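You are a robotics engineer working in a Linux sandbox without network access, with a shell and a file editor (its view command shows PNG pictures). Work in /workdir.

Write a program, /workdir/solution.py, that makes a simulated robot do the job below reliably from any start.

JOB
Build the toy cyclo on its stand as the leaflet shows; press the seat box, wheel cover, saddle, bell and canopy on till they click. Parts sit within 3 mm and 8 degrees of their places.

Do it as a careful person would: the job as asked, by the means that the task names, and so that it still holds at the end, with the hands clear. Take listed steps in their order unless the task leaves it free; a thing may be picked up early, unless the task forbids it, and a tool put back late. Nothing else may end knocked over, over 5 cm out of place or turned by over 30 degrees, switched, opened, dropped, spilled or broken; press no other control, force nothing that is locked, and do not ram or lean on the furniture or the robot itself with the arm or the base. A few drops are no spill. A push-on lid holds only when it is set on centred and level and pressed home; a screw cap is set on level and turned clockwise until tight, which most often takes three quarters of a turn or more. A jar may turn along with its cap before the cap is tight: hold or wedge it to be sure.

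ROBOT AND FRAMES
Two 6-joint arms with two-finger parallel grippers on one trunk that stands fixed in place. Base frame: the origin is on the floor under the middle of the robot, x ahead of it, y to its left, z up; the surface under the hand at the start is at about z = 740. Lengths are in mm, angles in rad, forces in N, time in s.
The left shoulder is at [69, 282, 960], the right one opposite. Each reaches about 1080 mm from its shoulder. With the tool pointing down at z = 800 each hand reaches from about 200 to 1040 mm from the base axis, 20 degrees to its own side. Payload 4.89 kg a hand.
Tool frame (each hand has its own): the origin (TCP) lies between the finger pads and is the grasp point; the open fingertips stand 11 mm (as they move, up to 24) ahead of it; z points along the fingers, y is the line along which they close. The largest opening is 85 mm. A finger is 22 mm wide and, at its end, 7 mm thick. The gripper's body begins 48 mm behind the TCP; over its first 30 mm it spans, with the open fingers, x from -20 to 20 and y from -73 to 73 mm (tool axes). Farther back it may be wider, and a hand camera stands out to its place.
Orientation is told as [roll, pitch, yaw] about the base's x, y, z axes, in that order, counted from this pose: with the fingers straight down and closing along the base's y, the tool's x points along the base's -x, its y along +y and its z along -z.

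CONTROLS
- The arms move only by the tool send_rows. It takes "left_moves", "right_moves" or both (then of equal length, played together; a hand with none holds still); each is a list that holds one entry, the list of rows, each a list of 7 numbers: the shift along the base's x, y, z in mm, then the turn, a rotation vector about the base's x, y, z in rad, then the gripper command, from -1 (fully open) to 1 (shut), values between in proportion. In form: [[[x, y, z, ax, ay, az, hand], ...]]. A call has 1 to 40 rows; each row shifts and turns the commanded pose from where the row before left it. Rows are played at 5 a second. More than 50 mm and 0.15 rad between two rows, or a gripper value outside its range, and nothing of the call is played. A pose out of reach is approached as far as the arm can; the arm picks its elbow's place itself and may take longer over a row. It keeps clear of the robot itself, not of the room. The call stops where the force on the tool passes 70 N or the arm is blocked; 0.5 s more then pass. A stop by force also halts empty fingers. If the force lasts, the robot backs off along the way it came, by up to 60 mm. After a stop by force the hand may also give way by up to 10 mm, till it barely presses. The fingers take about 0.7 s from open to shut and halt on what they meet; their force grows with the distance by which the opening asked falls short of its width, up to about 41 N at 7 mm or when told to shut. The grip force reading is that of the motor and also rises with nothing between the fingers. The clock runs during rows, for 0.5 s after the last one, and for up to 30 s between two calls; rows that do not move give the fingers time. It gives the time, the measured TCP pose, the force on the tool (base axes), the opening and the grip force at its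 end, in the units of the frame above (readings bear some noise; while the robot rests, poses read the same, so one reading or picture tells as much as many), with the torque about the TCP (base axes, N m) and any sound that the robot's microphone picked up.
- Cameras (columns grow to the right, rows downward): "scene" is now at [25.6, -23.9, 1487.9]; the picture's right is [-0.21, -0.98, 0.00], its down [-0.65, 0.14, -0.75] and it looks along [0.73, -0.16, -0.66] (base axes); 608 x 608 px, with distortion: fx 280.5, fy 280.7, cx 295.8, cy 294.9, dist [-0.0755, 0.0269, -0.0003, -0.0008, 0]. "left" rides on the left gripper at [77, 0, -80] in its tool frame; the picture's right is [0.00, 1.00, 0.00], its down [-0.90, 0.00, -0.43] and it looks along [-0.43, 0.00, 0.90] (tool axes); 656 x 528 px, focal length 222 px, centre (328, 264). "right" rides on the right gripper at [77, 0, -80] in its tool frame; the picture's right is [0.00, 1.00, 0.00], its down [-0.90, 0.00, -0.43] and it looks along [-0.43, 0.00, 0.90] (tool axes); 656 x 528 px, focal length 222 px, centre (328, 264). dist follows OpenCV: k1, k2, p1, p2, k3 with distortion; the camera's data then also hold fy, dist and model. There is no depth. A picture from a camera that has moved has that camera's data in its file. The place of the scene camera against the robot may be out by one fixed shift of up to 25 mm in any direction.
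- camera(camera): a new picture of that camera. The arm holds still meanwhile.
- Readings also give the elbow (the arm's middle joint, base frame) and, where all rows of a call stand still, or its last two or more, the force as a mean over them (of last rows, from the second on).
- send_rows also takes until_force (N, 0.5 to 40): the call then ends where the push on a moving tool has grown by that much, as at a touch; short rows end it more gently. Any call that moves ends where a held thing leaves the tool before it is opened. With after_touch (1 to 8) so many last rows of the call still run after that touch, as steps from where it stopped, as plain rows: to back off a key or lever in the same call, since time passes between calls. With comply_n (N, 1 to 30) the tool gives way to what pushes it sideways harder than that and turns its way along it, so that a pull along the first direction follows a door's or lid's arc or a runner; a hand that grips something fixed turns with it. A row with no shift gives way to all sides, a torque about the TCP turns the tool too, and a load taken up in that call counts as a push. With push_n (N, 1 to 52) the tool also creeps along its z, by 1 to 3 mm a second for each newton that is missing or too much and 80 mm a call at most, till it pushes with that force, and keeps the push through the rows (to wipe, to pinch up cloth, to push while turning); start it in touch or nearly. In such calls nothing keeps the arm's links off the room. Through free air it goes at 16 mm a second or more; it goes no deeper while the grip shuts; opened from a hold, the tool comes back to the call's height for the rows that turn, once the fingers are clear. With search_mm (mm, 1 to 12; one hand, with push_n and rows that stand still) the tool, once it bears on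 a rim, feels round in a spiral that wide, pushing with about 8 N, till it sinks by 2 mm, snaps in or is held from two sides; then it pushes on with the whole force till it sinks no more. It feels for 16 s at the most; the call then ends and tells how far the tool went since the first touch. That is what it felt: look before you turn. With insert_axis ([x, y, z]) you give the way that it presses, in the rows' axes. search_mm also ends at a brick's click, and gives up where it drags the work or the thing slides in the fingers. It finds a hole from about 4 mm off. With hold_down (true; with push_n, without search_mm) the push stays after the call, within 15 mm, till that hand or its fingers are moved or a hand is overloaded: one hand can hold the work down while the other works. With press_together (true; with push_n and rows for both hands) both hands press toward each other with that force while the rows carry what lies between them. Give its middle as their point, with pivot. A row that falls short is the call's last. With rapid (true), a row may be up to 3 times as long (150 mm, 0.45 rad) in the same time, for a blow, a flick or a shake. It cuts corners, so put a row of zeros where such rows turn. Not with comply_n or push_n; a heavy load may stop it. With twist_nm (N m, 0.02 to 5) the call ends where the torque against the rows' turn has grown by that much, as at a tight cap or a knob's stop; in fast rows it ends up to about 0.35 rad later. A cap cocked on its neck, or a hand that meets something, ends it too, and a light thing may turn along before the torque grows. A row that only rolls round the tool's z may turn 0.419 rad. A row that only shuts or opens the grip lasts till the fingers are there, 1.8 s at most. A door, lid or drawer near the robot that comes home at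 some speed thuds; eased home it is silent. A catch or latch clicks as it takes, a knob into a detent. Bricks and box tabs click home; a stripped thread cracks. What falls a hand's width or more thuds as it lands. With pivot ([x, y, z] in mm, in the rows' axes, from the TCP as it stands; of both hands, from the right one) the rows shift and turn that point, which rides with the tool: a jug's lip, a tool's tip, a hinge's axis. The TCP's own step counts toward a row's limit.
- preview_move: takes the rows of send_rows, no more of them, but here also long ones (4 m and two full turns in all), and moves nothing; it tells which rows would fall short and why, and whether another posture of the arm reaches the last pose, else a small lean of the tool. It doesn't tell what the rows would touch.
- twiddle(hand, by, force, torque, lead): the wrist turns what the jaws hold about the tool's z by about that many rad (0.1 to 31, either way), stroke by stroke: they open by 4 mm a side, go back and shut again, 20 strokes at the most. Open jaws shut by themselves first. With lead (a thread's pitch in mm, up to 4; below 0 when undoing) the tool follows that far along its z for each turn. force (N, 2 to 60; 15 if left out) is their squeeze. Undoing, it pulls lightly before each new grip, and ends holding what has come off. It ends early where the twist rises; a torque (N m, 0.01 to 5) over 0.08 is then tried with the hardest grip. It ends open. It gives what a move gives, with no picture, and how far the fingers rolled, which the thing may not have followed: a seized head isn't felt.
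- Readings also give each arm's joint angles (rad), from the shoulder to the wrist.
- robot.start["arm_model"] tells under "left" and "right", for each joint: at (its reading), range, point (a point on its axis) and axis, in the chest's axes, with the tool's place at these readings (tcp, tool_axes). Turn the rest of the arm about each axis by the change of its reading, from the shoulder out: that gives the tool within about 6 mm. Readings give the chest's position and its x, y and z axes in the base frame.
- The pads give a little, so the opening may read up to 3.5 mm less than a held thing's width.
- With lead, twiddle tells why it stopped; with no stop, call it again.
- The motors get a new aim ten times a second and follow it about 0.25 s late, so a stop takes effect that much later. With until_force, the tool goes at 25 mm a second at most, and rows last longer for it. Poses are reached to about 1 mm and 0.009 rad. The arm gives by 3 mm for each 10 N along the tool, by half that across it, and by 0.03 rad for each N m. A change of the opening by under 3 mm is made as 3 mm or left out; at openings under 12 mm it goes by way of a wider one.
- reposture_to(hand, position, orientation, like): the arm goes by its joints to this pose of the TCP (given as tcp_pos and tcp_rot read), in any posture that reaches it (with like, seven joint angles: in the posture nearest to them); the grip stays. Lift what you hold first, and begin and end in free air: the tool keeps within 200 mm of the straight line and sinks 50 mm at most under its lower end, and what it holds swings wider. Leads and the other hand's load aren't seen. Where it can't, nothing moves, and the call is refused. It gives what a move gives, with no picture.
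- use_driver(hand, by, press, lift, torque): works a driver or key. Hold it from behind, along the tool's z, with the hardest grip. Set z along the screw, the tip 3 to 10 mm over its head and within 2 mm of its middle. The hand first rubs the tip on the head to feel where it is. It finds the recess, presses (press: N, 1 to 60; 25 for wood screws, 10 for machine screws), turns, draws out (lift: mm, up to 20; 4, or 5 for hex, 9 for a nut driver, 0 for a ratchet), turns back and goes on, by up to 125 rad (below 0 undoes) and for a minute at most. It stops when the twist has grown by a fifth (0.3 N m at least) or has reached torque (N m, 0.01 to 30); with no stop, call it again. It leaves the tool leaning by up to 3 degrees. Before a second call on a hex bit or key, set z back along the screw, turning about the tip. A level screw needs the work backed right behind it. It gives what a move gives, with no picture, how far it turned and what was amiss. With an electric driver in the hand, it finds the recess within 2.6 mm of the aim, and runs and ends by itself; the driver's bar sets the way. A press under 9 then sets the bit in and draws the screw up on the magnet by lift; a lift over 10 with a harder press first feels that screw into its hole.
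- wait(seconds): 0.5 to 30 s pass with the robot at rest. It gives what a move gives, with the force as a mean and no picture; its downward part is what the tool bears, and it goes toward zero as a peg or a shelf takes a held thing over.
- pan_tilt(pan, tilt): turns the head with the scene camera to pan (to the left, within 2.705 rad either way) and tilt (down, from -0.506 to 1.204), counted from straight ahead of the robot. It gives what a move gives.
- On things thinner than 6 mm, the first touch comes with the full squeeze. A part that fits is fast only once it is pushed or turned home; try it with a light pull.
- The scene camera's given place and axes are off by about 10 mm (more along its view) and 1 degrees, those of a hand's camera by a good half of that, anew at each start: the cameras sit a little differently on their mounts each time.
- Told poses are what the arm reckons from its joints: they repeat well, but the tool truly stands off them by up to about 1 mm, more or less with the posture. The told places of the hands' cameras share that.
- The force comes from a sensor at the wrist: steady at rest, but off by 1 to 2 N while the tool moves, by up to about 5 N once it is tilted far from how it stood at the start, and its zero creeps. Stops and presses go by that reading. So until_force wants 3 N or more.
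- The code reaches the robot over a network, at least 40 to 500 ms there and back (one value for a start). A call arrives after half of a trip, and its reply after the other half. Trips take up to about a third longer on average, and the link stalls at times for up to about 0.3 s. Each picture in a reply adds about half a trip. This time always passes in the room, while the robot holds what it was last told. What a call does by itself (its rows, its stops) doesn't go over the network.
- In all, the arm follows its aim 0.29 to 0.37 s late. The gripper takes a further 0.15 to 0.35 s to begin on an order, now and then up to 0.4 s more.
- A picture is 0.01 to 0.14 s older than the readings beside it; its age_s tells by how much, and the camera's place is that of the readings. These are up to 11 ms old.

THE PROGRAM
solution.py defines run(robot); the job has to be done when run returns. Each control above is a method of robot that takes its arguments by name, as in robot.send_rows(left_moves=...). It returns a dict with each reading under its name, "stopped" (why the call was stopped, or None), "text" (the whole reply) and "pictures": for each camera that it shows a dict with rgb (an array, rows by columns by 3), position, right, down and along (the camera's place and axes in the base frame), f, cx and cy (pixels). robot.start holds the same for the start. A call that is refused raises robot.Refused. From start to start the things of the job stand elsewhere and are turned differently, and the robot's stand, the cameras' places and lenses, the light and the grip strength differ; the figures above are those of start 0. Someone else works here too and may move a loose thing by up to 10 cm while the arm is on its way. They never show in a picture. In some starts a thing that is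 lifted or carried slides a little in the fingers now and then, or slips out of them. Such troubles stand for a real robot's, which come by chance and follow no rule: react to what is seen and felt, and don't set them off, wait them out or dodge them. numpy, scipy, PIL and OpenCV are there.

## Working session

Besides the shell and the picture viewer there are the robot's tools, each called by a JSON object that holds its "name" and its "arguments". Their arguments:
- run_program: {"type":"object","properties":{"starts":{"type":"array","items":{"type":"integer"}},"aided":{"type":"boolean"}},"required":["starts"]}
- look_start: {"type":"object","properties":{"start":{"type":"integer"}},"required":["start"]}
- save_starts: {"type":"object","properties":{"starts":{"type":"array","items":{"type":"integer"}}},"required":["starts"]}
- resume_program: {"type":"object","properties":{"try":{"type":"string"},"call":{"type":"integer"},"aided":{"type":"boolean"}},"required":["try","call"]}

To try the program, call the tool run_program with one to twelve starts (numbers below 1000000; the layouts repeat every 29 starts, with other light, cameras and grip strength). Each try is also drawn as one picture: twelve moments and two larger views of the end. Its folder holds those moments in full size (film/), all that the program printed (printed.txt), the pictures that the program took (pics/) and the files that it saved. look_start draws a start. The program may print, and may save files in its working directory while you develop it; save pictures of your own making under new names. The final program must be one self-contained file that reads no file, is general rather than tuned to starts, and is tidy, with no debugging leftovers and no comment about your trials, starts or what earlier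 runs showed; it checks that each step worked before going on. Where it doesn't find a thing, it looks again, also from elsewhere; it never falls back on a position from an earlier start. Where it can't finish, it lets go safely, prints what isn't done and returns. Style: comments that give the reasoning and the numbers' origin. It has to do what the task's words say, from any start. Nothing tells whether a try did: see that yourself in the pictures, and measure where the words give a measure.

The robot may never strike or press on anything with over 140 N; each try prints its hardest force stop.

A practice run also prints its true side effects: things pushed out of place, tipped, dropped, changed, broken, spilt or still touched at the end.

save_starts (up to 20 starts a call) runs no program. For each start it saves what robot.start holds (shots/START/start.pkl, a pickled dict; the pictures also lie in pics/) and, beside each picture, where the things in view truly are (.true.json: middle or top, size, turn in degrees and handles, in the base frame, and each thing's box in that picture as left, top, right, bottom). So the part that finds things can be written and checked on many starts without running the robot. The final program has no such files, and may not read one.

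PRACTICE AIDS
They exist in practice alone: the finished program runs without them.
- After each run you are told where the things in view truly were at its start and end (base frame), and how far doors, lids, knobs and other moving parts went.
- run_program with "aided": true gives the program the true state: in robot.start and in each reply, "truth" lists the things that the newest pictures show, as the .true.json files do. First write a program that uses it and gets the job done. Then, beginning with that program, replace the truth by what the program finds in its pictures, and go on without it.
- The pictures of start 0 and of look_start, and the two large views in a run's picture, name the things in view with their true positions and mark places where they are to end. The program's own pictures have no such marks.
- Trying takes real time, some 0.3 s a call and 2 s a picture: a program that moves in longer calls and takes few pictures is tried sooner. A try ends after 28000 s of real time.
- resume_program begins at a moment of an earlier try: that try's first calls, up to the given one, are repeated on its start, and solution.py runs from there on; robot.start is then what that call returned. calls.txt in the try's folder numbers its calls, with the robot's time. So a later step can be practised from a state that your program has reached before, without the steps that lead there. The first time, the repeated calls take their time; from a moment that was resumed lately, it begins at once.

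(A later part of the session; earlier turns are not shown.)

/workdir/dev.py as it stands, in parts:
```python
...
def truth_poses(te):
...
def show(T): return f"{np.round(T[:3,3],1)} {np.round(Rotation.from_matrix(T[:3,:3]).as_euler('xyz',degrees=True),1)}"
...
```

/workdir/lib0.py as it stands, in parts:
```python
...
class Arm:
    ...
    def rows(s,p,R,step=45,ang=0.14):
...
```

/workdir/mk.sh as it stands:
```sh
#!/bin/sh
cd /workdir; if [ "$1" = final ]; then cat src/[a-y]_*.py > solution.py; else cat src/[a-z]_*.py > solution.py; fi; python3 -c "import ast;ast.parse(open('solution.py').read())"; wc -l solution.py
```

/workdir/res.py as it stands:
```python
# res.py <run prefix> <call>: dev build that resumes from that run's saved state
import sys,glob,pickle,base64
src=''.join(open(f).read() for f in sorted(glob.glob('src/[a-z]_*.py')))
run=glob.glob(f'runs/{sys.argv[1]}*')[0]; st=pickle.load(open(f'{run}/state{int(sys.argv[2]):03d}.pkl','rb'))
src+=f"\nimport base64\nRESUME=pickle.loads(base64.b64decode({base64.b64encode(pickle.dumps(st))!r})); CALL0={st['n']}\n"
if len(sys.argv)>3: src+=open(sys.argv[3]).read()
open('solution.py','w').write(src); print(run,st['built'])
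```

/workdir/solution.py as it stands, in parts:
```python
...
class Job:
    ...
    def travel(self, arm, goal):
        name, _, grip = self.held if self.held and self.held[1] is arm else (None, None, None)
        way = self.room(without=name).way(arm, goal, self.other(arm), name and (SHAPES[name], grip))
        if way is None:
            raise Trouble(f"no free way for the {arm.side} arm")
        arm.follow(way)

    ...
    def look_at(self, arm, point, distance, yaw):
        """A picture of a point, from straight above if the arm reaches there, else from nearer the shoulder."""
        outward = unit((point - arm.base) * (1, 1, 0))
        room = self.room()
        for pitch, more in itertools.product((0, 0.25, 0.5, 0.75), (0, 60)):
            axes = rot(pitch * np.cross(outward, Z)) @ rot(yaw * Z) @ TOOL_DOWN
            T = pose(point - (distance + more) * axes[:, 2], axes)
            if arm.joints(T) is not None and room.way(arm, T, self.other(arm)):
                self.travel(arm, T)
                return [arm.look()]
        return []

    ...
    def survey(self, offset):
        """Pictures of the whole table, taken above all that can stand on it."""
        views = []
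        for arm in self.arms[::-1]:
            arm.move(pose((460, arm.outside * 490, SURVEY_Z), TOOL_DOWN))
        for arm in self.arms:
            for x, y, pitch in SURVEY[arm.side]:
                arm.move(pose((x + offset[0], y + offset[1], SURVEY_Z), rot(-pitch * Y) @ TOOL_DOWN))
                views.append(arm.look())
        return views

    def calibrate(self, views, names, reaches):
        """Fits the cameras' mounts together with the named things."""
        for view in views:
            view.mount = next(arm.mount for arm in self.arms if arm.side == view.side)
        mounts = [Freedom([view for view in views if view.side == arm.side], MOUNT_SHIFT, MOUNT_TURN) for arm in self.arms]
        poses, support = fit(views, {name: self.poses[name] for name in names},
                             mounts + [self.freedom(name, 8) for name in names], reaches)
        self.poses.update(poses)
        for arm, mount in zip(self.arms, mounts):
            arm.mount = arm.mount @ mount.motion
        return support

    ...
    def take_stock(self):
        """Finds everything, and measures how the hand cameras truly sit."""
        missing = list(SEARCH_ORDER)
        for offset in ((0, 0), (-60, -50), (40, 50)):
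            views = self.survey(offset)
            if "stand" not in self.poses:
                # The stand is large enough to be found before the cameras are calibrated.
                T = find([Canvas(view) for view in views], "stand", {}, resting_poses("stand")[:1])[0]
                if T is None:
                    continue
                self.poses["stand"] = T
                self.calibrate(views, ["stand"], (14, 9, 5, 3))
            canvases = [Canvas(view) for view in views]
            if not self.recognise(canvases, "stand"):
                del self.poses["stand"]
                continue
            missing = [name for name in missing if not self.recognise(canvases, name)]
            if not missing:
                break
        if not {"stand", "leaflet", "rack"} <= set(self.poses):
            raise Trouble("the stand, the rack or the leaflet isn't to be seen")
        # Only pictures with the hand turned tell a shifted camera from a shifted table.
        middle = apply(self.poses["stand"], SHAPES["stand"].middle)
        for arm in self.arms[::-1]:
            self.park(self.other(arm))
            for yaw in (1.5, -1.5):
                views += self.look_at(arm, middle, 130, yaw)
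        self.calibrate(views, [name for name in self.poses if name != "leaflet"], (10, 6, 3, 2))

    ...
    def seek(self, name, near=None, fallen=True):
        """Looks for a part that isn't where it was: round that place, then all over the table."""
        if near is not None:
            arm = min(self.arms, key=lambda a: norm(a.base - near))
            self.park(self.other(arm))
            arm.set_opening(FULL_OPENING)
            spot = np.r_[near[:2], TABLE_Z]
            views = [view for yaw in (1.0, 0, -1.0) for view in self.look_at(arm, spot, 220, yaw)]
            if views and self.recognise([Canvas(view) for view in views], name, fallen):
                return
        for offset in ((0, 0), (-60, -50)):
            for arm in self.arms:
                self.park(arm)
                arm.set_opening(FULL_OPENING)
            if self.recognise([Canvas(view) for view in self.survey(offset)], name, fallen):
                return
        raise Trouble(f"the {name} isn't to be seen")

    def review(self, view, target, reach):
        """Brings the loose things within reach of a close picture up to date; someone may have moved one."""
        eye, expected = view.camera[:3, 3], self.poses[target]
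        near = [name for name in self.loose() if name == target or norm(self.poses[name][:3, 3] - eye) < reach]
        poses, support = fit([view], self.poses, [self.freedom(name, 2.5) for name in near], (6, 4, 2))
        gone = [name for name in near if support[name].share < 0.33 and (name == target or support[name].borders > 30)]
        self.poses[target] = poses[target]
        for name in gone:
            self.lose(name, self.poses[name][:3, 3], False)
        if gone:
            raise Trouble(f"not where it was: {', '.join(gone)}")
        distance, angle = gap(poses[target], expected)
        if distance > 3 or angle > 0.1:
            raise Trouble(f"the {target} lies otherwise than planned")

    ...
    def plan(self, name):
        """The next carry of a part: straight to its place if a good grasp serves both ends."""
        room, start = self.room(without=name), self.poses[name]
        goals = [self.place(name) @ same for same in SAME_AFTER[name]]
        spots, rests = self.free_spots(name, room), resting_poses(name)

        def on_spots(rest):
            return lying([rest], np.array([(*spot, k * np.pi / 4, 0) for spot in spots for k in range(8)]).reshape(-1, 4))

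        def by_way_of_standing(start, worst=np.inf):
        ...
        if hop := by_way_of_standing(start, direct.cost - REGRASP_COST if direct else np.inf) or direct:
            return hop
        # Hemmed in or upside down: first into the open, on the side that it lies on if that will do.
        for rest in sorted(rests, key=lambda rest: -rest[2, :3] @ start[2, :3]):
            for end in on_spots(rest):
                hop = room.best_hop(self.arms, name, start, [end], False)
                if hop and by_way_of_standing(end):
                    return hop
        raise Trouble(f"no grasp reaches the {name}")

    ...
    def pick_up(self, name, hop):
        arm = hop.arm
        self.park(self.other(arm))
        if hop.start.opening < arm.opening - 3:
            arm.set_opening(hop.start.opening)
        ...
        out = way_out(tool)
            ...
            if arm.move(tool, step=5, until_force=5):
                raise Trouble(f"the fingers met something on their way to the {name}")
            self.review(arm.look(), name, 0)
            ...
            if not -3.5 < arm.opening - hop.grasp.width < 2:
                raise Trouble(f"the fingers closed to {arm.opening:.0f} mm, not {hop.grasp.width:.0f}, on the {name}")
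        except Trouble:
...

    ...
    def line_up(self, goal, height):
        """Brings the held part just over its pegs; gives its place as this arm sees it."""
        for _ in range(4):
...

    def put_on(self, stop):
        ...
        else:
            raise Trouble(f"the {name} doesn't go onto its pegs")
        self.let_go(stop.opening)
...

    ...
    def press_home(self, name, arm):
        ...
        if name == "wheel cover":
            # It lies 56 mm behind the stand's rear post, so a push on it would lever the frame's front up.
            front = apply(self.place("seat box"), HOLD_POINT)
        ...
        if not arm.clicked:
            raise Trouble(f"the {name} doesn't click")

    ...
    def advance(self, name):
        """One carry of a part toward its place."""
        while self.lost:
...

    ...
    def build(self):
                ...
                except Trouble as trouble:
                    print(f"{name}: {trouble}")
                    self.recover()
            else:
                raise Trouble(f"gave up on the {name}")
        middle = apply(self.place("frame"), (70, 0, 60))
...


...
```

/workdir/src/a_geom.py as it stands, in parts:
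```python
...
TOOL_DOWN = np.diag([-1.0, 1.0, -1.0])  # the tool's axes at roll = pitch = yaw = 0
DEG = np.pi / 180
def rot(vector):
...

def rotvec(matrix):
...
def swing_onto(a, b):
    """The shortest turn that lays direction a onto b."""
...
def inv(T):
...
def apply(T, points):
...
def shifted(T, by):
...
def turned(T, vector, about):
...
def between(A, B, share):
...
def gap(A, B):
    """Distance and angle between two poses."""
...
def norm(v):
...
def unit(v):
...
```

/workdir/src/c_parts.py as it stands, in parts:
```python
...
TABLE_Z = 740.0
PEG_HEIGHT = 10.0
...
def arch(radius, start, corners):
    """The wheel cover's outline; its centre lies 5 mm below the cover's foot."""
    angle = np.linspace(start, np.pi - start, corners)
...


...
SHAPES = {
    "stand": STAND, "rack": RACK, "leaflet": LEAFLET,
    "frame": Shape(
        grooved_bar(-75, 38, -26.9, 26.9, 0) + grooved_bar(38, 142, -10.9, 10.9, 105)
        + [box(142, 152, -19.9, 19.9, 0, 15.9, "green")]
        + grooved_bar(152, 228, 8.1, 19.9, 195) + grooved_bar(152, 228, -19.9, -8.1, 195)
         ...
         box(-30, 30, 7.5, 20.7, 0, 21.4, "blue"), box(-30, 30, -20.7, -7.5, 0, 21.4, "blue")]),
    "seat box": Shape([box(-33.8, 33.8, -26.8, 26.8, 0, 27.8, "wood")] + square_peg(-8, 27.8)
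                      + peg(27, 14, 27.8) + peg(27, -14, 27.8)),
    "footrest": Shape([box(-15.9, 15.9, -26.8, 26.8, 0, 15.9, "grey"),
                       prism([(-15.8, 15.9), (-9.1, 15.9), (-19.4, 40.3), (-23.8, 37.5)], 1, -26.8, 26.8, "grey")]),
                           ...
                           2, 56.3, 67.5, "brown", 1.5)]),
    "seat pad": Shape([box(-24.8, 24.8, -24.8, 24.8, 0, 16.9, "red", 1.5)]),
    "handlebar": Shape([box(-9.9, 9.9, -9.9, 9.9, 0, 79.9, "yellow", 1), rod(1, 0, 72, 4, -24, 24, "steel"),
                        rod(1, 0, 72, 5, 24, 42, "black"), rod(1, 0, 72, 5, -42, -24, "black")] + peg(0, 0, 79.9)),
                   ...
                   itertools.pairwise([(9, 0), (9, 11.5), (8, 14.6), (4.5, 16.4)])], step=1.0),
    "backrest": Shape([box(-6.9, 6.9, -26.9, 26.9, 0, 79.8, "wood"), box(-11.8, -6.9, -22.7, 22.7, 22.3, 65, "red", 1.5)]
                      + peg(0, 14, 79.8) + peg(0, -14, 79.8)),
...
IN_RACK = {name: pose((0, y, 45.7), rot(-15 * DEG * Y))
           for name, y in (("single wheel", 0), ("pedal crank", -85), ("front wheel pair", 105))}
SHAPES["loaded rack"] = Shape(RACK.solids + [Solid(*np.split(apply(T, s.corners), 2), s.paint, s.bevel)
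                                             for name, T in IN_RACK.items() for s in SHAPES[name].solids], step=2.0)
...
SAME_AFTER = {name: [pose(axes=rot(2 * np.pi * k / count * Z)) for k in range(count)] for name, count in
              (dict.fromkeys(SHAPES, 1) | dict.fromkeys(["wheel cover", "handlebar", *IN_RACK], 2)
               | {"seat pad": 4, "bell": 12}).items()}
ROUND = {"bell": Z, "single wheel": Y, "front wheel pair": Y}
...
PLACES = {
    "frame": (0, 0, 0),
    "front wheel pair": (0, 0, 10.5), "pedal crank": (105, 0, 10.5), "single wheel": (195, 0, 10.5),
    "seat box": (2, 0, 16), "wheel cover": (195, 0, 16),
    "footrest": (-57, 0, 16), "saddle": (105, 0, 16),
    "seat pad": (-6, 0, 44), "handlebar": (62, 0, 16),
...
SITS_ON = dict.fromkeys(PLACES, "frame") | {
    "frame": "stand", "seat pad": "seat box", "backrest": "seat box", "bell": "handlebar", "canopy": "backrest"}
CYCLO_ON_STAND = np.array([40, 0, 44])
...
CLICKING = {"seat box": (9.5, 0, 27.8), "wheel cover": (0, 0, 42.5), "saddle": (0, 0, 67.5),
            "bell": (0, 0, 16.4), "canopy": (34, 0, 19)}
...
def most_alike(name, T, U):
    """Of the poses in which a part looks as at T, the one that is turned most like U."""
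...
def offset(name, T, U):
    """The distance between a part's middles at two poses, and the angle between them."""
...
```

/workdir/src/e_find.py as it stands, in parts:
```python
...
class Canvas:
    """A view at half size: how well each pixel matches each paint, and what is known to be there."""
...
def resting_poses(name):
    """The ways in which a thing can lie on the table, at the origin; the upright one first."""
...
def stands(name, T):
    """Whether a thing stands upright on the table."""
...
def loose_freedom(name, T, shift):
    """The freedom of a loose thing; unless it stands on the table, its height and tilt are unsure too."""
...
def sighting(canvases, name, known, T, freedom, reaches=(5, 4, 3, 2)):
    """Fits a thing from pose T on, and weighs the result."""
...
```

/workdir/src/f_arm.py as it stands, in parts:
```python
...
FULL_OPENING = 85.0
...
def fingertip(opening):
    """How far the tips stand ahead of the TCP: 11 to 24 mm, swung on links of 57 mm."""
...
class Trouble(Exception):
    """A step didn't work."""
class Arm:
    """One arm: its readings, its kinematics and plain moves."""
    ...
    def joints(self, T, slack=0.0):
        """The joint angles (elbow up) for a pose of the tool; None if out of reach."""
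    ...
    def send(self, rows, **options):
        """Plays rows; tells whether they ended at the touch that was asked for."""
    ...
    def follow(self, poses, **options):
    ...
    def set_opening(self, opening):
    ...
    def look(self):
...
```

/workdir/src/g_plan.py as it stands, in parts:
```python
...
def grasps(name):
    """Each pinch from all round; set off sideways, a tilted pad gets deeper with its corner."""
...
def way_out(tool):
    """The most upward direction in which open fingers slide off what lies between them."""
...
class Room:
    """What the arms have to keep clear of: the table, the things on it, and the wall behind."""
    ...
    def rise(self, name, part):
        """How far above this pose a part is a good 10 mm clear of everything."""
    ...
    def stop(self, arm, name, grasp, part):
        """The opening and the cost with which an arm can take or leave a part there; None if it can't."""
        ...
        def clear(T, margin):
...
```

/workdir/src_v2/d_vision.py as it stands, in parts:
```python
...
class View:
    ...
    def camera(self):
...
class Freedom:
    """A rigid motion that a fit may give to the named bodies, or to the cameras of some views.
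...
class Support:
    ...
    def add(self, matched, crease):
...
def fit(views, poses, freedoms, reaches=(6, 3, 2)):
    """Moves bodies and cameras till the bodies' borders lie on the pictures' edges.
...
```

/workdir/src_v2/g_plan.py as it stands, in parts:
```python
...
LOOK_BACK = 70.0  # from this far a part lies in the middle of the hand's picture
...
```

```bash
cd /workdir && cat > src/h_job.py <<'E'


# ----------------------------------------------------------------------------
# The job
# ----------------------------------------------------------------------------

SURVEY_Z = TABLE_Z + 320  # the fingertips pass 40 mm above the leaflet
# x, y and forward pitch of the survey's pictures; each sees about 480 mm along x and 1000 along y.
SURVEY = {"left": [(520, 100, 0), (760, 100, 0.2), (760, 380, 0.2), (520, 380, 0)],
          "right": [(520, -170, 0), (760, -170, 0.2), (760, -480, 0.2), (520, -480, 0)]}
SURVEY_OFFSETS = ((0, 0), (-60, -50), (40, 50))  # what one survey misses, the next sees from elsewhere
# Plainly coloured things first: what is known can't be mistaken for the next thing.
SEARCH_ORDER = ("leaflet", "loaded rack", "frame", "wheel cover", "seat pad", "canopy", "handlebar",
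                "backrest", "seat box", "saddle", "footrest", "bell")
MOUNT_SHIFT, MOUNT_TURN = (4, 4, 8), 0.012  # how far a hand camera may sit from its told place
REGRASP_COST = 1.5  # as bad as a tilt of 35 degrees
ENTRY = PEG_HEIGHT + 3  # a part this far above its place is just clear of the pegs
CLICK_TRAVEL = 0.8  # a push fit rests about this far above its place till it clicks
PUSHES = (8, 12, 16, 22, 30, 40, 52)  # N; push fits take 5 to 45
HOLD_POINT = (-22, 0, 27.8)  # on the seat box, in front of its square peg
BACKREST_TOE = np.array([22.1, 0, 44])  # the foot's front edge, over which the canopy's weight tips it
ATTEMPTS = 16  # steps for one part; one that has fallen on its back takes four


class Load:
    """The part in a hand."""

    def __init__(self, name, hop, T):
        self.name, self.hop, self.arm = name, hop, hop.arm
        # The pads centre the part and turn it square to them; it keeps only its place in their plane.
        off = inv(self.arm.tool) @ T @ hop.grasp.tool
        self.settled = pose(off[:3, 3] * (1, 0, 1), rot(rotvec(off) * Y)) @ inv(hop.grasp.tool)
        self.grip = self.settled  # its pose in the tool's axes: as last measured, and as it lay before that

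    @property
    def pose(self):
        return self.arm.tool @ self.grip

    def move(self, T, **options):
        return self.arm.move(T @ inv(self.grip), **options)


class Job:
    def __init__(self, robot):
        self.arms = [Arm(robot, "left"), Arm(robot, "right")]
        self.poses = {}  # of all that is known
        self.table = None  # the sides of an area that surely is table
        self.load = None
        self.placed = []  # the parts that sit in their places
        self.clicked = set()
        self.sagging = None  # the canopy's pose while it hangs forward
        self.lost = {}  # parts that have strayed: where each was last, and whether it has fallen
        self.handicap = dict.fromkeys(PLACES, 0.0)  # extra costs of the grasps that have failed

    def other(self, arm):
        return self.arms[arm is self.arms[0]]

    def without(self, name):
        return {other: T for other, T in self.poses.items() if other != name}

    def room(self, without=None):
        return Room(self.without(without))

    def place(self, name):
        return self.poses["stand"] @ pose(CYCLO_ON_STAND + PLACES[name])

    def in_rack(self, name):
        return name in IN_RACK and offset(name, self.poses[name], self.poses["rack"] @ IN_RACK[name])[0] < 8

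    def freedom(self, name, shift):
        """How a thing may differ from its pose; one in the rack can slide and turn on its axle."""
        T = self.poses[name]
        if name in self.placed:
            return Freedom([name], 1.5, 0.03, pose(apply(T, SHAPES[name].middle)))
        if self.in_rack(name):
            return Freedom([name], (0.7, 2, 0.7), (0.01, 0.05, 0.02), T)
        return loose_freedom(name, T, shift)

    # ---- Moving ------------------------------------------------------------

    def travel(self, arm, goal):
        load = self.load if self.load and self.load.arm is arm else None
        way = self.room(load and load.name).way(arm, goal, self.other(arm), load and (SHAPES[load.name], load.grip))
        if way is None:
            raise Trouble(f"no free way for the {arm.side} arm")
        if load:  # at half speed, so that a part that slips out doesn't fly or roll far
            way = [T for A, B in itertools.pairwise([arm.tool] + way) for T in (between(A, B, 0.5), B)]
        arm.follow(way)

    def park(self, arm):
        home = pose((400, arm.outside * 490, SURVEY_Z), TOOL_DOWN)
        if gap(arm.tool, home)[0] > 20:
            self.travel(arm, home)

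    def look_at(self, arm, point, distance, yaw):
        """A picture of a point, from straight above if the arm reaches there, else from nearer the shoulder."""
        outward = unit((point - arm.base) * (1, 1, 0))
        room = self.room()
        for pitch, more in itertools.product((0, 0.25, 0.5, 0.75), (0, 60)):
            axes = rot(pitch * np.cross(outward, Z)) @ rot(yaw * Z) @ TOOL_DOWN
            T = pose(point - (distance + more) * axes[:, 2], axes)
            if arm.joints(T) is not None and room.way(arm, T, self.other(arm)):
                self.travel(arm, T)
                return [arm.look()]
        return []

    def look_round(self, point, distance, yaws):
        """Pictures of a point from several sides, by the nearer hand."""
        arm = min(self.arms, key=lambda a: norm(a.base - point))
        self.park(self.other(arm))
        arm.set_opening(FULL_OPENING)
        return [view for yaw in yaws for view in self.look_at(arm, point, distance, yaw)]

    # ---- Looking -----------------------------------------------------------

    def survey(self, by):
        """Pictures of the whole table, taken above all that can stand on it."""
        views = []
        for arm in self.arms[::-1]:
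            arm.move(pose((460, arm.outside * 490, SURVEY_Z), TOOL_DOWN))
        for arm in self.arms:
            for x, y, pitch in SURVEY[arm.side]:
                arm.move(pose((x + by[0], y + by[1], SURVEY_Z), rot(-pitch * Y) @ TOOL_DOWN))
                views.append(arm.look())
        return views

    def canvases(self, views):
        return [Canvas(view, self.poses) for view in views]

    def calibrate(self, views, names, reaches):
        """Fits the cameras' mounts together with the named things."""
        for view in views:
            view.mount = next(arm.mount for arm in self.arms if arm.side == view.side)
        mounts = [Freedom([view for view in views if view.side == arm.side], MOUNT_SHIFT, MOUNT_TURN) for arm in self.arms]
        self.poses.update(fit(views, {name: self.poses[name] for name in names},
                              mounts + [self.freedom(name, 8) for name in names], reaches)[0])
        for arm, mount in zip(self.arms, mounts):
            arm.mount = arm.mount @ mount.motion

    def recognise(self, canvases, name, fallen=False):
        """Searches pictures for a thing, first in the ways in which it is likely to lie; tells whether it was found."""
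        rests, expected = resting_poses(name), []
        if name not in PLACES:
            trials = [(rests[:1], False)]
        elif fallen:  # it may even have fallen into place
            trials = [(rests, True)]
            expected = [self.place(name)] + ([self.poses["rack"] @ IN_RACK[name]] if name in IN_RACK else [])
        else:  # only the saddle is laid out on its side
            trials = [(rests[:1], False), (rests, False)][name == "saddle":]
        for sides, tumbled in trials:
            seen = find(canvases, name, self.without(name), sides, tumbled, expected)
            if seen and seen.plausible:
                if name == "loaded rack":
                    self.poses.update({"rack": seen.pose} | {part: seen.pose @ T for part, T in IN_RACK.items()})
                else:
                    self.poses[name] = seen.pose
                return True
        return False

    def take_stock(self):
        """Finds everything, and measures how the hand cameras truly sit."""
        missing = list(SEARCH_ORDER)
        for by in SURVEY_OFFSETS:
            views = self.survey(by)
            if "stand" not in self.poses:
                # The stand is large enough to be found before the cameras are calibrated.
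                seen = find(self.canvases(views), "stand", {}, resting_poses("stand")[:1])
                if not seen:
                    continue
                self.poses["stand"] = seen.pose
                self.calibrate(views, ["stand"], (14, 9, 5, 3))
            canvases = self.canvases(views)
            if not self.recognise(canvases, "stand"):
                del self.poses["stand"]
                continue
            missing = [name for name in missing if not self.recognise(canvases, name)]
            if not missing:
                break
        if not {"stand", "leaflet", "rack"} <= set(self.poses):
            raise Trouble("the stand, the rack or the leaflet isn't to be seen")
        self.table = ConvexHull(self.room().points[:, :2]).equations
        # Only pictures with the hand turned tell a shifted camera from a shifted table.
        middle = apply(self.poses["stand"], SHAPES["stand"].middle)
        for arm in self.arms[::-1]:
            self.park(self.other(arm))
            for yaw in (1.5, -1.5):
                views += self.look_at(arm, middle, 130, yaw)
        self.calibrate(views, [name for name in self.poses if name != "leaflet"], (10, 6, 3, 2))

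    def lose(self, name, fallen):
        self.lost[name] = apply(self.poses.pop(name), SHAPES[name].middle), fallen
        if name in self.placed:
            self.placed.remove(name)

    def take_roll(self, canvases, names, fallen):
        """Counts as lost those of the named parts that show neither their borders nor their paints; gives them."""
        views = [canvas.view for canvas in canvases]
        support = fit(views, self.poses, [self.freedom(name, 2.5) for name in names], (6, 4, 2))[1] if names else {}
        doubted = [name for name in names if support[name].share < 0.33 and support[name].borders > 30]
        gone = [name for name in doubted
                if sighting(canvases, name, self.without(name), self.poses[name], self.freedom(name, 2.5)).paint_share < 0.25]
        for name in gone:
            self.lose(name, fallen)
        return gone

    def near(self, point, reach):
        return [name for name in PLACES if name in self.poses and norm(self.poses[name][:3, 3] - point) < reach]

    def seek(self, name):
        """Looks for a part that isn't where it was: round that place, then all over the table."""
        last, fallen = self.lost.get(name, (None, False))
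        if last is not None:
            spot = np.r_[last[:2], TABLE_Z + 20]
            canvases = self.canvases(self.look_round(spot, 190, (1.4, 0, -1.4)))
            if canvases and self.recognise(canvases, name, fallen):
                del self.lost[name]
                if fallen:  # it may have knocked others over
                    self.take_roll(canvases, [other for other in self.near(spot, 200) if other != name], True)
                return
        for by in SURVEY_OFFSETS:
            for arm in self.arms:
                self.park(arm)
                arm.set_opening(FULL_OPENING)
            if self.recognise(self.canvases(self.survey(by)), name, fallen or by != (0, 0)):
                self.lost.pop(name, None)
                return
        raise Trouble(f"the {name} isn't to be seen")

    def review(self, view, name):
        """Checks in a close picture that a part and its neighbours lie as planned; someone may have moved one."""
        canvases, planned, known = self.canvases([view]), self.poses[name], self.without(name)
        if self.in_rack(name):
            seen = sighting(canvases, name, known, planned, self.freedom(name, 2.5))
        elif stands(name, planned):
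            seen = find(canvases, name, known, resting_poses(name)[:1], False, [planned])
        else:
            seen = find(canvases, name, known, resting_poses(name), True, [planned])
        if seen.paint_share + seen.support.share < 0.6:
            self.lose(name, not stands(name, planned))
            raise Trouble(f"the {name} isn't where it was")
        self.poses[name] = most_alike(name, seen.pose, planned)
        neighbours = [other for other in self.near(view.camera[:3, 3], 330) if other != name and other not in self.placed]
        if gone := self.take_roll(canvases, neighbours, False):
            raise Trouble(f"not where it was: {', '.join(gone)}")
        distance, angle = offset(name, seen.pose, planned)
        if distance > 3 or angle > 0.1:
            raise Trouble(f"the {name} lies otherwise than planned")

    def sight(self, view, name, T, freedom, reaches):
        """Fits a part together with the cyclo so far. Gives its pose, how its base seems shifted, and its support.

        That shift holds the arm's own error of up to 1 mm, which so drops out, and the parts' play on their pegs.
        """
        base, built = SITS_ON[name], [other for other in self.placed if other != name]
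        here = pose(self.place(name)[:3, 3])
        freedoms = [freedom, Freedom(["stand"] + built, 1.0, 0.002, here),
                    Freedom(built, (0.5, 0.5, 0), (0, 0, 0.004), here)]
        if base in ("handlebar", "backrest"):
            freedoms.append(Freedom([base], (0.5, 0.5, 0), (0, 0, 0.02), here))
        poses, support = fit([view], {**self.poses, name: T}, freedoms, reaches)
        return poses[name], poses[base] @ inv(self.poses[base]), support[name]

    def measure_grip(self):
        """Measures how the part lies in the fingers, where it may have slid; gives its base's seeming shift."""
        load, view = self.load, self.load.arm.look()
        tool = load.arm.tool

        def supposing(sunk, turn, spread):
            T = turned(shifted(tool @ load.settled, -sunk * way_out(tool)), turn * tool[:3, 1], tool[:3, 3])
            sliding = Freedom([load.name], (spread, 0.5, spread), (0.01, 0.02 * spread, 0.01), tool)
            return self.sight(view, load.name, T, sliding, (8, 5, 3, 2) if spread > 1 else (5, 3, 2))

        T, shift, support = still = supposing(0, 0, 0.7)
        if support.share < 0.8:
            guesses = [(0, 0), (5, 0)] + ([(10, 0), (0, 0.17), (0, -0.17)] if support.share < 0.5 else [])
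            slid = max((supposing(*guess, 3) for guess in guesses), key=lambda fitted: fitted[2].evidence)
            T, shift, support = slid if slid[2].evidence > support.evidence + 3 + 0.05 * support.borders else still
        load.grip = inv(tool) @ T
        if T is not still[0]:
            load.settled = load.grip
        return shift

    def check_seat(self, view, name):
        """Makes sure that a part that was let go sits in its place."""
        place = self.poses[name]
        toe = apply(self.poses["stand"], CYCLO_ON_STAND + BACKREST_TOE)
        guesses = [turned(place, -sag * DEG * place[:3, 1], toe) for sag in ((0, 3, 6) if name == "canopy" else (0,))]
        resting = [Freedom([name], 2, 0.04, pose(apply(T, SHAPES[name].middle))) for T in guesses]
        T, shift, support = max((self.sight(view, name, *guess, (6, 4, 2)) for guess in zip(guesses, resting)),
                                key=lambda fitted: fitted[2].evidence)
        distance, angle = offset(name, T, shift @ place)
        if name == "canopy" and support.share > 0.5 and distance < 14:
            self.sagging = T if distance > 2.2 else None
        elif distance > 4 or angle > 7 * DEG:
            self.lose(name, True)
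        else:
            self.take_roll(self.canvases([view]), [name], True)
        if name not in self.placed:
            raise Trouble(f"the {name} doesn't sit in its place")

    # ---- Planning ----------------------------------------------------------

    def free_spots(self, name, room):
        """Three places for setting a part down: roomy, near, and apart from each other."""
        grid = np.mgrid[380:800:25, -400:400:25].reshape(2, -1).T
        grid = grid[(grid @ self.table[:, :2].T + self.table[:, 2]).max(1) < -SHAPES[name].radius / 2]
        free = np.minimum(cKDTree(room.points[:, :2]).query(grid)[0] - SHAPES[name].radius, 70)
        score = free - 0.05 * norm(grid - self.poses[name][:2, 3]) - 0.05 * norm(grid - (550, 0))
        spots = []
        for k in np.argsort(-score):
            if free[k] > 12 and len(spots) < 3 and all(norm(grid[k] - spot) > 150 for spot in spots):
                spots.append(grid[k])
        return spots

    def plan(self, name):
        """The next carry of a part: straight to its place if a good grasp serves both ends."""
        room, start = self.room(without=name), self.poses[name]
        goals = [self.place(name) @ same for same in SAME_AFTER[name]]
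        spots, rests = self.free_spots(name, room), resting_poses(name)

        def best_hop(start, ends, worst=np.inf):
            return room.best_hop(self.arms, name, start, ends, ends is goals, self.handicap[name], worst)

        def on_spots(rest):
            return [pose((*spot, 0), rot(k * np.pi / 4 * Z)) @ rest for spot in spots for k in range(8)]

        def by_way_of_standing(start, worst=np.inf):
            """A carry that stands the part upright, from where it can be put on; wheels go into their rack."""
            if name in IN_RACK:
                ends = [self.poses["rack"] @ IN_RACK[name] @ same @ pose(axes=rot(k * np.pi / 6 * Y))
                        for same in SAME_AFTER[name] for k in range(12)]
            else:
                ends = on_spots(rests[0])
            while ends and (hop := best_hop(start, ends, worst - 1.2)):
                if best_hop(hop.end.part, goals, worst - hop.cost):
                    return hop
                ends = [end for end in ends if end is not hop.end.part]
            return None

        if name in ROUND and not stands(name, start) and not self.in_rack(name):
            # How it is spun doesn't matter, so it counts as being as near to upright as can be.
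            axis = ROUND[name]
            start = self.poses[name] = most_alike(name, start, pose(axes=swing_onto(axis, start[:3, :3] @ axis)))
        direct = best_hop(start, goals)
        if direct and self.in_rack(name):
            return direct
        if hop := by_way_of_standing(start, direct.cost - REGRASP_COST if direct else np.inf) or direct:
            return hop
        # Hemmed in or upside down: first into the open, on the side that it lies on if that will do.
        for rest in sorted(rests, key=lambda rest: -rest[2, :3] @ start[2, :3]):
            for end in on_spots(rest):
                if (hop := best_hop(start, [end])) and by_way_of_standing(end):
                    return hop
        self.lose(name, True)  # perhaps it was seen wrongly
        raise Trouble(f"no grasp reaches the {name}")

    # ---- Handling ----------------------------------------------------------

    def approach(self, hop):
        """Brings the open hand over a part; gives a picture of it."""
        arm, tool = hop.arm, hop.start.part @ hop.grasp.tool
        self.park(self.other(arm))
        if hop.start.opening < arm.opening - 3:
            arm.set_opening(hop.start.opening)
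        self.travel(arm, shifted(tool, LOOK_BACK * way_out(tool)))
        arm.set_opening(hop.start.opening)
        return arm.look()

    def grasp(self, name, hop, T):
        """Goes down round the part at T, has a last look from there, and shuts the fingers."""
        arm, tool = hop.arm, T @ hop.grasp.tool
        arm.move(shifted(tool, 50 * way_out(tool)))
        try:
            if arm.move(tool, step=5, until_force=5):
                raise Trouble(f"the fingers met something on their way to the {name}")
            if name not in self.placed:
                fitted, support = fit([arm.look()], self.poses, [self.freedom(name, 1.5)], (5, 3, 2))
                if support[name].share > 0.33:
                    T = most_alike(name, fitted[name], T)
                if gap(arm.tool, T @ hop.grasp.tool)[0] > 0.8:
                    arm.move(T @ hop.grasp.tool)
            arm.set_opening(0)
            if not -3.5 < arm.opening - hop.grasp.width < 2:
                raise Trouble(f"the fingers closed to {arm.opening:.0f} mm, not {hop.grasp.width:.0f}, on the {name}")
        except Trouble:
            self.back_out(arm, hop.start.opening)
            raise
        self.load = Load(name, hop, T)

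    def back_out(self, arm, opening):
        arm.set_opening(opening)
        arm.move(shifted(arm.tool, LOOK_BACK * way_out(arm.tool)), step=15)

    def let_go(self, opening, T):
        load, self.load = self.load, None
        self.poses[load.name] = T
        self.back_out(load.arm, opening)

    def carry_over(self, goal):
        """Lifts the held part clear and carries it over a goal; gives its height there."""
        load, room = self.load, self.room(without=self.load.name)
        load.move(shifted(load.pose, room.rise(load.name, load.pose) * Z), step=12)
        height = room.rise(load.name, goal)
        self.travel(load.arm, shifted(goal, height * Z) @ inv(load.grip))
        return height

    def set_down(self, stop):
        self.carry_over(stop.part)
        self.measure_grip()
        self.load.move(shifted(stop.part, 10 * Z), step=8, until_force=5)
        self.load.move(shifted(stop.part, -1.5 * Z), step=1, until_force=3)
        self.let_go(stop.opening, stop.part)

    def line_up(self, place, height):
        """Brings the held part just over its pegs; gives its place as this arm sees it."""
        for _ in range(4):
            seen = self.measure_grip() @ place
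            distance, angle = gap(self.load.pose, shifted(seen, height * Z))
            self.load.move(shifted(seen, height * Z))
            if height != ENTRY:
                height = ENTRY
                self.load.move(shifted(seen, height * Z), step=6, until_force=5)
            elif distance < 1.5 and angle < 1.5 * DEG:
                break
        return seen

    def put_on(self, stop):
        """Lowers the held part onto its pegs; if it lands on top of them, tries a millimetre aside."""
        load, name, arm = self.load, self.load.name, self.load.arm
        height = self.carry_over(stop.part)
        for aside in ((0, 0), (0, 0), (1, 0), (-1, 0), (0, 1), (0, -1)):
            seen = self.line_up(stop.part, height)
            arm.clicked = False
            for force in (4, 6):  # the first touch may be a peg's chamfer
                load.move(shifted(seen, (*aside, CLICK_TRAVEL * (name in CLICKING))), step=1.5, until_force=force)
                if (load.pose - seen)[2, 3] < 3:
                    break
            else:
                height = ENTRY
                load.move(shifted(seen, height * Z), step=6)
                continue
            break
        else:
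            raise Trouble(f"the {name} doesn't go onto its pegs")
        if name == "canopy":  # let go, it would tip forward; the grip bears 30 N along the pads
            self.push(arm, 30)
            self.lean_back(seen, 1.2 * DEG)
        self.placed.append(name)
        if arm.clicked:
            self.clicked.add(name)
        self.let_go(stop.opening, stop.part)
        self.check_seat(arm.look(), name)

    def lean_back(self, seen, angle):
        """Leans the held canopy back till the backrest's foot bears against its pegs.

        The canopy's weight tips the backrest forward as far as the play on the pegs allows,
        which puts the canopy 6 mm out. With that play taken up, it stays upright.
        """
        self.load.arm.send(np.zeros((4, 6)), push_n=2)
        T = turned(seen, angle * seen[:3, 1], apply(seen, CLICKING["canopy"]) - 10 * Z)
        self.load.move(shifted(T, -0.5 * seen[:3, 0] + (self.load.pose - seen)[2, 3] * Z))

    def right_canopy(self):
        place = self.poses["canopy"]
        hop = self.room(without="canopy").best_hop(self.arms, "canopy", place, [place], True, 0)
        if not hop:
            raise Trouble("no grasp reaches the canopy")
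        self.check_seat(self.approach(hop), "canopy")
        if self.sagging is not None:
            self.grasp("canopy", hop, self.sagging)
            try:
                seen = self.measure_grip() @ place
                self.load.move(seen, step=2)
                self.lean_back(seen, 1.8 * DEG)
            finally:
                self.let_go(hop.end.opening, place)
            self.check_seat(hop.arm.look(), "canopy")

    def push(self, arm, most):
        """Raises the push step by step till the click."""
        for force in PUSHES:
            if force <= most and not arm.clicked:
                arm.send(np.zeros((4, 6)), push_n=force)

    def touch(self, arm, name, point):
        """Sets the shut fingertips on a point of a part, their narrow side along the cyclo."""
        axes = [self.poses["stand"][:3, :3] @ rot(yaw * Z) @ TOOL_DOWN for yaw in (np.pi / 2, -np.pi / 2)]
        tool = pose(apply(self.place(name), point) + fingertip(0) * Z, min(axes, key=lambda a: a[0, 0]))
        arm.set_opening(0)
        self.travel(arm, shifted(tool, 25 * Z))
        arm.move(shifted(tool, 12 * Z))
        if not arm.move(shifted(tool, -4 * Z), step=1.5, until_force=3) or (arm.tool - tool)[2, 3] > 6:
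            raise Trouble(f"the {name} isn't felt at its height")

    def press_home(self, name):
        """Presses a part with the fingertips till it clicks."""
        arm = min(self.arms, key=lambda a: norm((a.tool - self.place(name))[:3, 3]))
        pressing = []
        try:
            if name == "wheel cover":
                # It lies 56 mm behind the stand's rear post, so a push on it would lever the frame's front up.
                holder = min(self.arms, key=lambda a: a.outside * self.poses["stand"][1, 0])
                arm = self.other(holder)
                pressing.append(holder)
                self.touch(holder, "seat box", HOLD_POINT)
                holder.send(np.zeros((5, 6)), push_n=25, hold_down=True)
            else:
                self.park(self.other(arm))
            arm.clicked = False
            pressing.append(arm)
            self.touch(arm, name, CLICKING[name])
            self.push(arm, max(PUSHES))
        finally:
            for one in reversed(pressing):
                one.move(shifted(one.tool, 60 * Z), step=12)
        if arm.clicked:
            self.clicked.add(name)
        if not arm.clicked or name == "canopy":
            arm.set_opening(FULL_OPENING)
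            self.check_seat(arm.look(), name)
        if not arm.clicked:
            raise Trouble(f"the {name} doesn't click")

    def carry(self, name):
        """One carry of a part toward its place."""
        hop = self.plan(name)
        self.review(self.approach(hop), name)
        try:
            self.grasp(name, hop, self.poses[name])
            self.put_on(hop.end) if hop.final else self.set_down(hop.end)
        except Trouble:
            tools = np.array([grasp.tool[:3, :3] for grasp in grasps(name)])
            self.handicap[name] += 0.7 * ((tools * hop.grasp.tool[:3, :3]).sum((1, 2)) > 2.8)  # within 25 degrees
            raise

    def empty_hand(self):
        """After a trouble: a part that is still held goes back to where it came from."""
        load, arm = self.load, self.load.arm
        arm.send(np.zeros((3, 6)))
        if arm.opening > load.hop.grasp.width - 4:
            self.set_down(load.hop.start)
        else:
            self.poses[load.name], self.load = load.pose, None
            self.lose(load.name, True)
            arm.move(shifted(arm.tool, LOOK_BACK * way_out(arm.tool)), step=15)

    # ---- The whole ---------------------------------------------------------

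    def undone(self):
        return [name for name in PLACES if name not in self.placed or name in set(CLICKING) - self.clicked
                or name == "canopy" and self.sagging is not None]

    def advance(self, name):
        """The next step for a part."""
        if self.load:
            self.empty_hand()
        elif self.lost or name not in self.poses:
            self.seek(next(iter(self.lost), name))
        elif name not in self.placed:
            distance, angle = offset(name, self.poses[name], self.place(name))
            if distance < 2.5 and angle < 4 * DEG:
                self.poses[name] = self.place(name)
                self.placed.append(name)
            else:
                self.carry(name)
        elif name not in self.clicked:
            self.press_home(name)
        else:
            self.right_canopy()

    def inspect(self):
        """A last look at the whole cyclo from both sides."""
        views = self.look_round(apply(self.place("frame"), (70, 0, 60)), 150, (0, 3))
        if views:
            self.check_seat(views[0], "canopy")
            self.take_roll(self.canvases(views), [name for name in PLACES if name != "canopy"], True)

    def build(self):
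        self.take_stock()
        steps = dict.fromkeys(PLACES, 0)
        while undone := self.undone():
            name = undone[0]
            steps[name] += 1
            if steps[name] > ATTEMPTS:
                raise Trouble(f"gave up on the {name}")
            try:
                self.advance(name)
                if not self.undone():
                    self.inspect()
            except Trouble as trouble:
                print(f"{name}: {trouble}")

    def withdraw(self):
        """Sets down what is still held and takes both hands clear."""
        for step in [self.empty_hand] * bool(self.load) + [functools.partial(self.park, arm) for arm in self.arms]:
            try:
                step()
            except Trouble as trouble:
                print(trouble)


def run(robot):
    job = Job(robot)
    try:
        job.build()
    except Trouble as trouble:
        print(trouble)
    if job.table is not None:
        job.withdraw()
    print(f"Not done: {', '.join(job.undone())}." if job.undone() else "The cyclo is built.")
E
cat > src/z_dev.py <<'E'


# ---- dev hooks (not part of the final program) ----
import pickle, time, traceback
np.set_printoptions(precision=2, suppress=True, linewidth=170)
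def _show(T): return f"{np.round(T[:3,3],1)} {np.round(Rotation.from_matrix(T[:3,:3]).as_euler('xyz',degrees=True),1)}"
class _Spy:
    def __init__(s, robot): s.r, s.start, s.n, s.truth, s.last, s.Refused, s.t, s.aim = robot, robot.start, globals().get('CALL0', 0), {}, None, robot.Refused, 0, {}
    def __getattr__(s, k):
        def call(**a):
            d = getattr(s.r, k)(**a); s.n += 1
            for t in d.get('truth', []): s.truth[t['name']] = t
            if 'heard' in d: print('   HEARD', s.n, d['heard'], a.get('push_n', ''))
            if k == 'send_rows':
                side = 'left' if 'left_moves' in a else 'right'; rows = np.array(a[side + '_moves'][0]); p = np.array(d[side + '_tcp_pos'])
                with open('track.txt', 'a') as f: print(s.n, side, int(bool(d['stopped'])), int('push_n' in a), *rows[:, :3].sum(0).round(3), *p, *d[side + '_contact_force'], d[side + '_grip_width'], file=f)
            if k == 'camera': s.last = d['pictures'][a['camera']]
            else:
                s.t = d['time_s']
                if d['stopped'] and ('until_force' not in a or 'as was asked' not in d['stopped']): print('   STOP', s.n, d['stopped'][:100], _job.load and _show(_job.load.pose))
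            return d
        return call
_spy = None; _job = None
def _wrap(cls, k, after):
    f = getattr(cls, k)
    def g(self, *a, **kw):
        t = time.time(); r = f(self, *a, **kw); after(self, a, r, time.time() - t); return r
    setattr(cls, k, g)
def _looked(arm, a, view, t):
    view.n = _spy.n
    pickle.dump(dict(side=arm.side, tool=arm.tool, opening=arm.opening, mount=arm.mount, poses=dict(_job.poses), built=list(_job.placed), truth=dict(_spy.truth),
                     held=_job.load and (_job.load.name, _job.load.grip), pic={k: v for k, v in _spy.last.items() if k != 'rgb'}), open(f'look{_spy.n:03d}.pkl', 'wb'))
_wrap(Arm, 'look', _looked)
def _planned(j, a, h, t):
    tl = lambda s: round(np.degrees(np.arccos(-(s.part @ h.grasp.tool)[2, 2])))
    print(f"[{_spy.n}] {a[0]}: {h.arm.side} {'FINAL' if h.final else 'via '+_show(h.end.part)} w={h.grasp.width} open {h.start.opening:.0f}/{h.end.opening:.0f} tilt {tl(h.start)}/{tl(h.end)} cost {h.cost:.1f} at {h.start.part[:2,3].round()} ({t:.1f}s)")
_wrap(Job, 'plan', _planned)
_sight = Job.sight; _fits = []
def _s(j, *a):
    r = _sight(j, *a); _fits.append(r); return r
Job.sight = _s
_measure = Job.measure_grip
def _m(j):
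    _fits.clear(); l = j.load; g0, s0 = l.grip, l.settled; r = _measure(j); m = SHAPES[l.name].middle; p = j.place(l.name)[:3, 3]
    d = apply(l.grip, m) - apply(g0, m); a = rotvec(l.grip @ inv(g0)) / DEG
    if s0 is not l.settled or norm(d) > 1.5 or norm(a) > 1.5 or _fits[0][2].share < 0.45:
        print(f"   [{_spy.n}] {'SLID' if s0 is not l.settled else 'grip'} {d} {a} shift {apply(r, p) - p} sup", ' '.join(f"{f[2].share:.2f}/{f[2].evidence:.0f}" for f in _fits), f"of {_fits[0][2].borders:.0f}")
    return r
Job.measure_grip = _m
_check = Job.check_seat
def _c(j, view, name):
    _fits.clear(); place = j.poses[name]
    try: _check(j, view, name)
    finally:
        T, shift, s = max(_fits, key=lambda f: f[2].evidence); off = inv(shift @ place) @ T; d, a = offset(name, T, shift @ place)
        if d > 1.5 or a > 2.5 * DEG or s.share < 0.45 or name == 'canopy': print(f"   [{view.n}] seat {name} {apply(off, SHAPES[name].middle) - SHAPES[name].middle} {rotvec(off) / DEG} sup {s.share:.2f}/{s.borders:.0f}")
Job.check_seat = _c
_lmove = Load.move
def _lm(l, T, **o):
    r = _lmove(l, T, **o)
    if r and o.get('until_force') != 3: print(f"   [{_spy.n}] touch {o['until_force']} N at {(l.pose - T)[:3, 3]}")
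    return r
Load.move = _lm
_wrap(Job, 'calibrate', lambda j, a, r, t: len(a[1]) > 1 and print('   mounts', [_show(x.mount) for x in j.arms], 'stand', _show(j.poses['stand'])))
_find = find
def find(c, name, known, rests, tumbled=False, expected=()):
    t = time.time(); r = _find(c, name, known, rests, tumbled, expected)
    moved = r and len(expected) == 1 and offset(name, r.pose, expected[0])
    if not r or (name != 'stand' and (not r.plausible or r.support.share < 0.45 or (_job.table is not None and (len(c) > 1 or moved[0] > 2 or moved[1] > 0.05)))):
        print(f"   [{_spy.n}] find {name} ({len(c)} views, {len(rests)}{'t' * tumbled}, {time.time() - t:.0f}s)", r and f"area {r.paint_share:.2f} edges {r.support.share:.2f}/{r.support.borders:.0f} {_show(r.pose)} mid {apply(r.pose, SHAPES[name].middle).round()}",
              {k: v for k, v in _spy.truth.get({'frame': 'cyclo frame'}.get(name, name), {}).items() if k in ('centre', 'tilt', 'yaw')})
    return r
_advance = Job.advance
_KEYS = ('poses', 'table', 'placed', 'clicked', 'sagging', 'lost', 'handicap')
def _adv(j, name):
    if not j.load: pickle.dump(dict({k: getattr(j, k) for k in _KEYS}, arms=[(a.mount, a.grip) for a in j.arms], n=_spy.n), open(f'state{_spy.n:03d}.pkl', 'wb'))
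    return _advance(j, name)
Job.advance = _adv
_init = Job.__init__
def _new(self, robot):
    global _job
    _job = self; _init(self, robot)
    if st := globals().get('RESUME'):
        for k in _KEYS:
            if k in st: setattr(self, k, st[k])
        if 'built' in st: self.placed = st['built']; self.clicked = set(st['built'])
        for a, (m, g) in zip(self.arms, st['arms']): a.mount, a.grip = m, g
        self.take_stock = lambda: None
Job.__init__ = _new
_run = run
def run(robot):
    global _spy
    _spy = _Spy(robot); t = time.time()
    try: _run(_spy)
    except Exception: traceback.print_exc(file=__import__('sys').stdout)
    out = []
    for n in PLACES:
        if (q := _spy.truth.get({'frame': 'cyclo frame'}.get(n, n))) and 'stand' in _job.poses:
            e = np.array(q['centre']) - apply(_job.place(n), SHAPES[n].middle)
            if norm(e) > 1.6 or q['tilt'] > 2 and n not in IN_RACK: out.append(f"{n} {e.round(1)} tilt {q['tilt']}")
    print(f'calls {_spy.n} sim {_spy.t:.0f}s real {time.time() - t:.0f}s off:', out)
E
sed -i "s/print(run,st\['built'\])/print(run,st.get('built') or st.get('placed'))/" res.py
cat > t6.py <<'E'
from dev import *
res=pickle.load(open('fit8.pkl','rb'))
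ORDER=["stand","leaflet","loaded rack","frame","wheel cover","seat pad","canopy","handlebar","backrest","seat box","saddle","footrest","bell"]
print({n:len(resting_poses(n)) for n in PLACES}); 
for s in map(int,sys.argv[1:]):
    views,te=survey(s); P,mounts=res[s]; P=dict(P); P.update({n:T for n,T in truth_poses(te).items() if n=='leaflet'}); P['loaded rack']=P['rack']
    for v,m in zip(views,mounts): v.mount=m
    t=time.time(); C=[Canvas(v,{'stand':P['stand']}) for v in views]; print('\n',s,end=''); known={}
    for n in ORDER:
        rests=resting_poses(n); r=find(C,n,known,rests if n=='saddle' else rests[:1])
        if r is None: print(n,'none'); continue
        known[n]=T=r.pose
        e=offset(n,T,P[n]) if n in P else None
        print(f" {n[:8]} {r.paint_share:.2f}/{r.support.share:.2f}", (f"ERR {e[0]:.1f} {e[1]/DEG:.0f}" if e[0]>1 or e[1]>2*DEG else '') if e else show(T) if n!='stand' else '',end='|')
    print(f'{time.time()-t:.0f}s')
E
./mk.sh; (OMP_NUM_THREADS=1 python3 t6.py 29 32 34 36 37 > o1.txt 2>&1 &  OMP_NUM_THREADS=1 python3 t6.py 40 42 45 51 52 > o2.txt 2>&1; wait); cat o1.txt o2.txt
```

```text
1949 solution.py
{'frame': 6, 'front wheel pair': 2, 'pedal crank': 5, 'single wheel': 2, 'seat box': 7, 'wheel cover': 3, 'footrest': 7, 'saddle': 6, 'seat pad': 3, 'handlebar': 4, 'bell': 3, 'backrest': 6, 'canopy': 6}
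Traceback (most recent call last):
  File "/workdir/t6.py", line 8, in <module>
    t=time.time(); C=[Canvas(v,{'stand':P['stand']}) for v in views]; print('\n',s,end=''); known={}
                                        ~^^^^^^^^^
KeyError: 'stand'
{'frame': 6, 'front wheel pair': 2, 'pedal crank': 5, 'single wheel': 2, 'seat box': 7, 'wheel cover': 3, 'footrest': 7, 'saddle': 6, 'seat pad': 3, 'handlebar': 4, 'bell': 3, 'backrest': 6, 'canopy': 6}
Traceback (most recent call last):
  File "/workdir/t6.py", line 8, in <module>
    t=time.time(); C=[Canvas(v,{'stand':P['stand']}) for v in views]; print('\n',s,end=''); known={}
                                        ~^^^^^^^^^
KeyError: 'stand'
```

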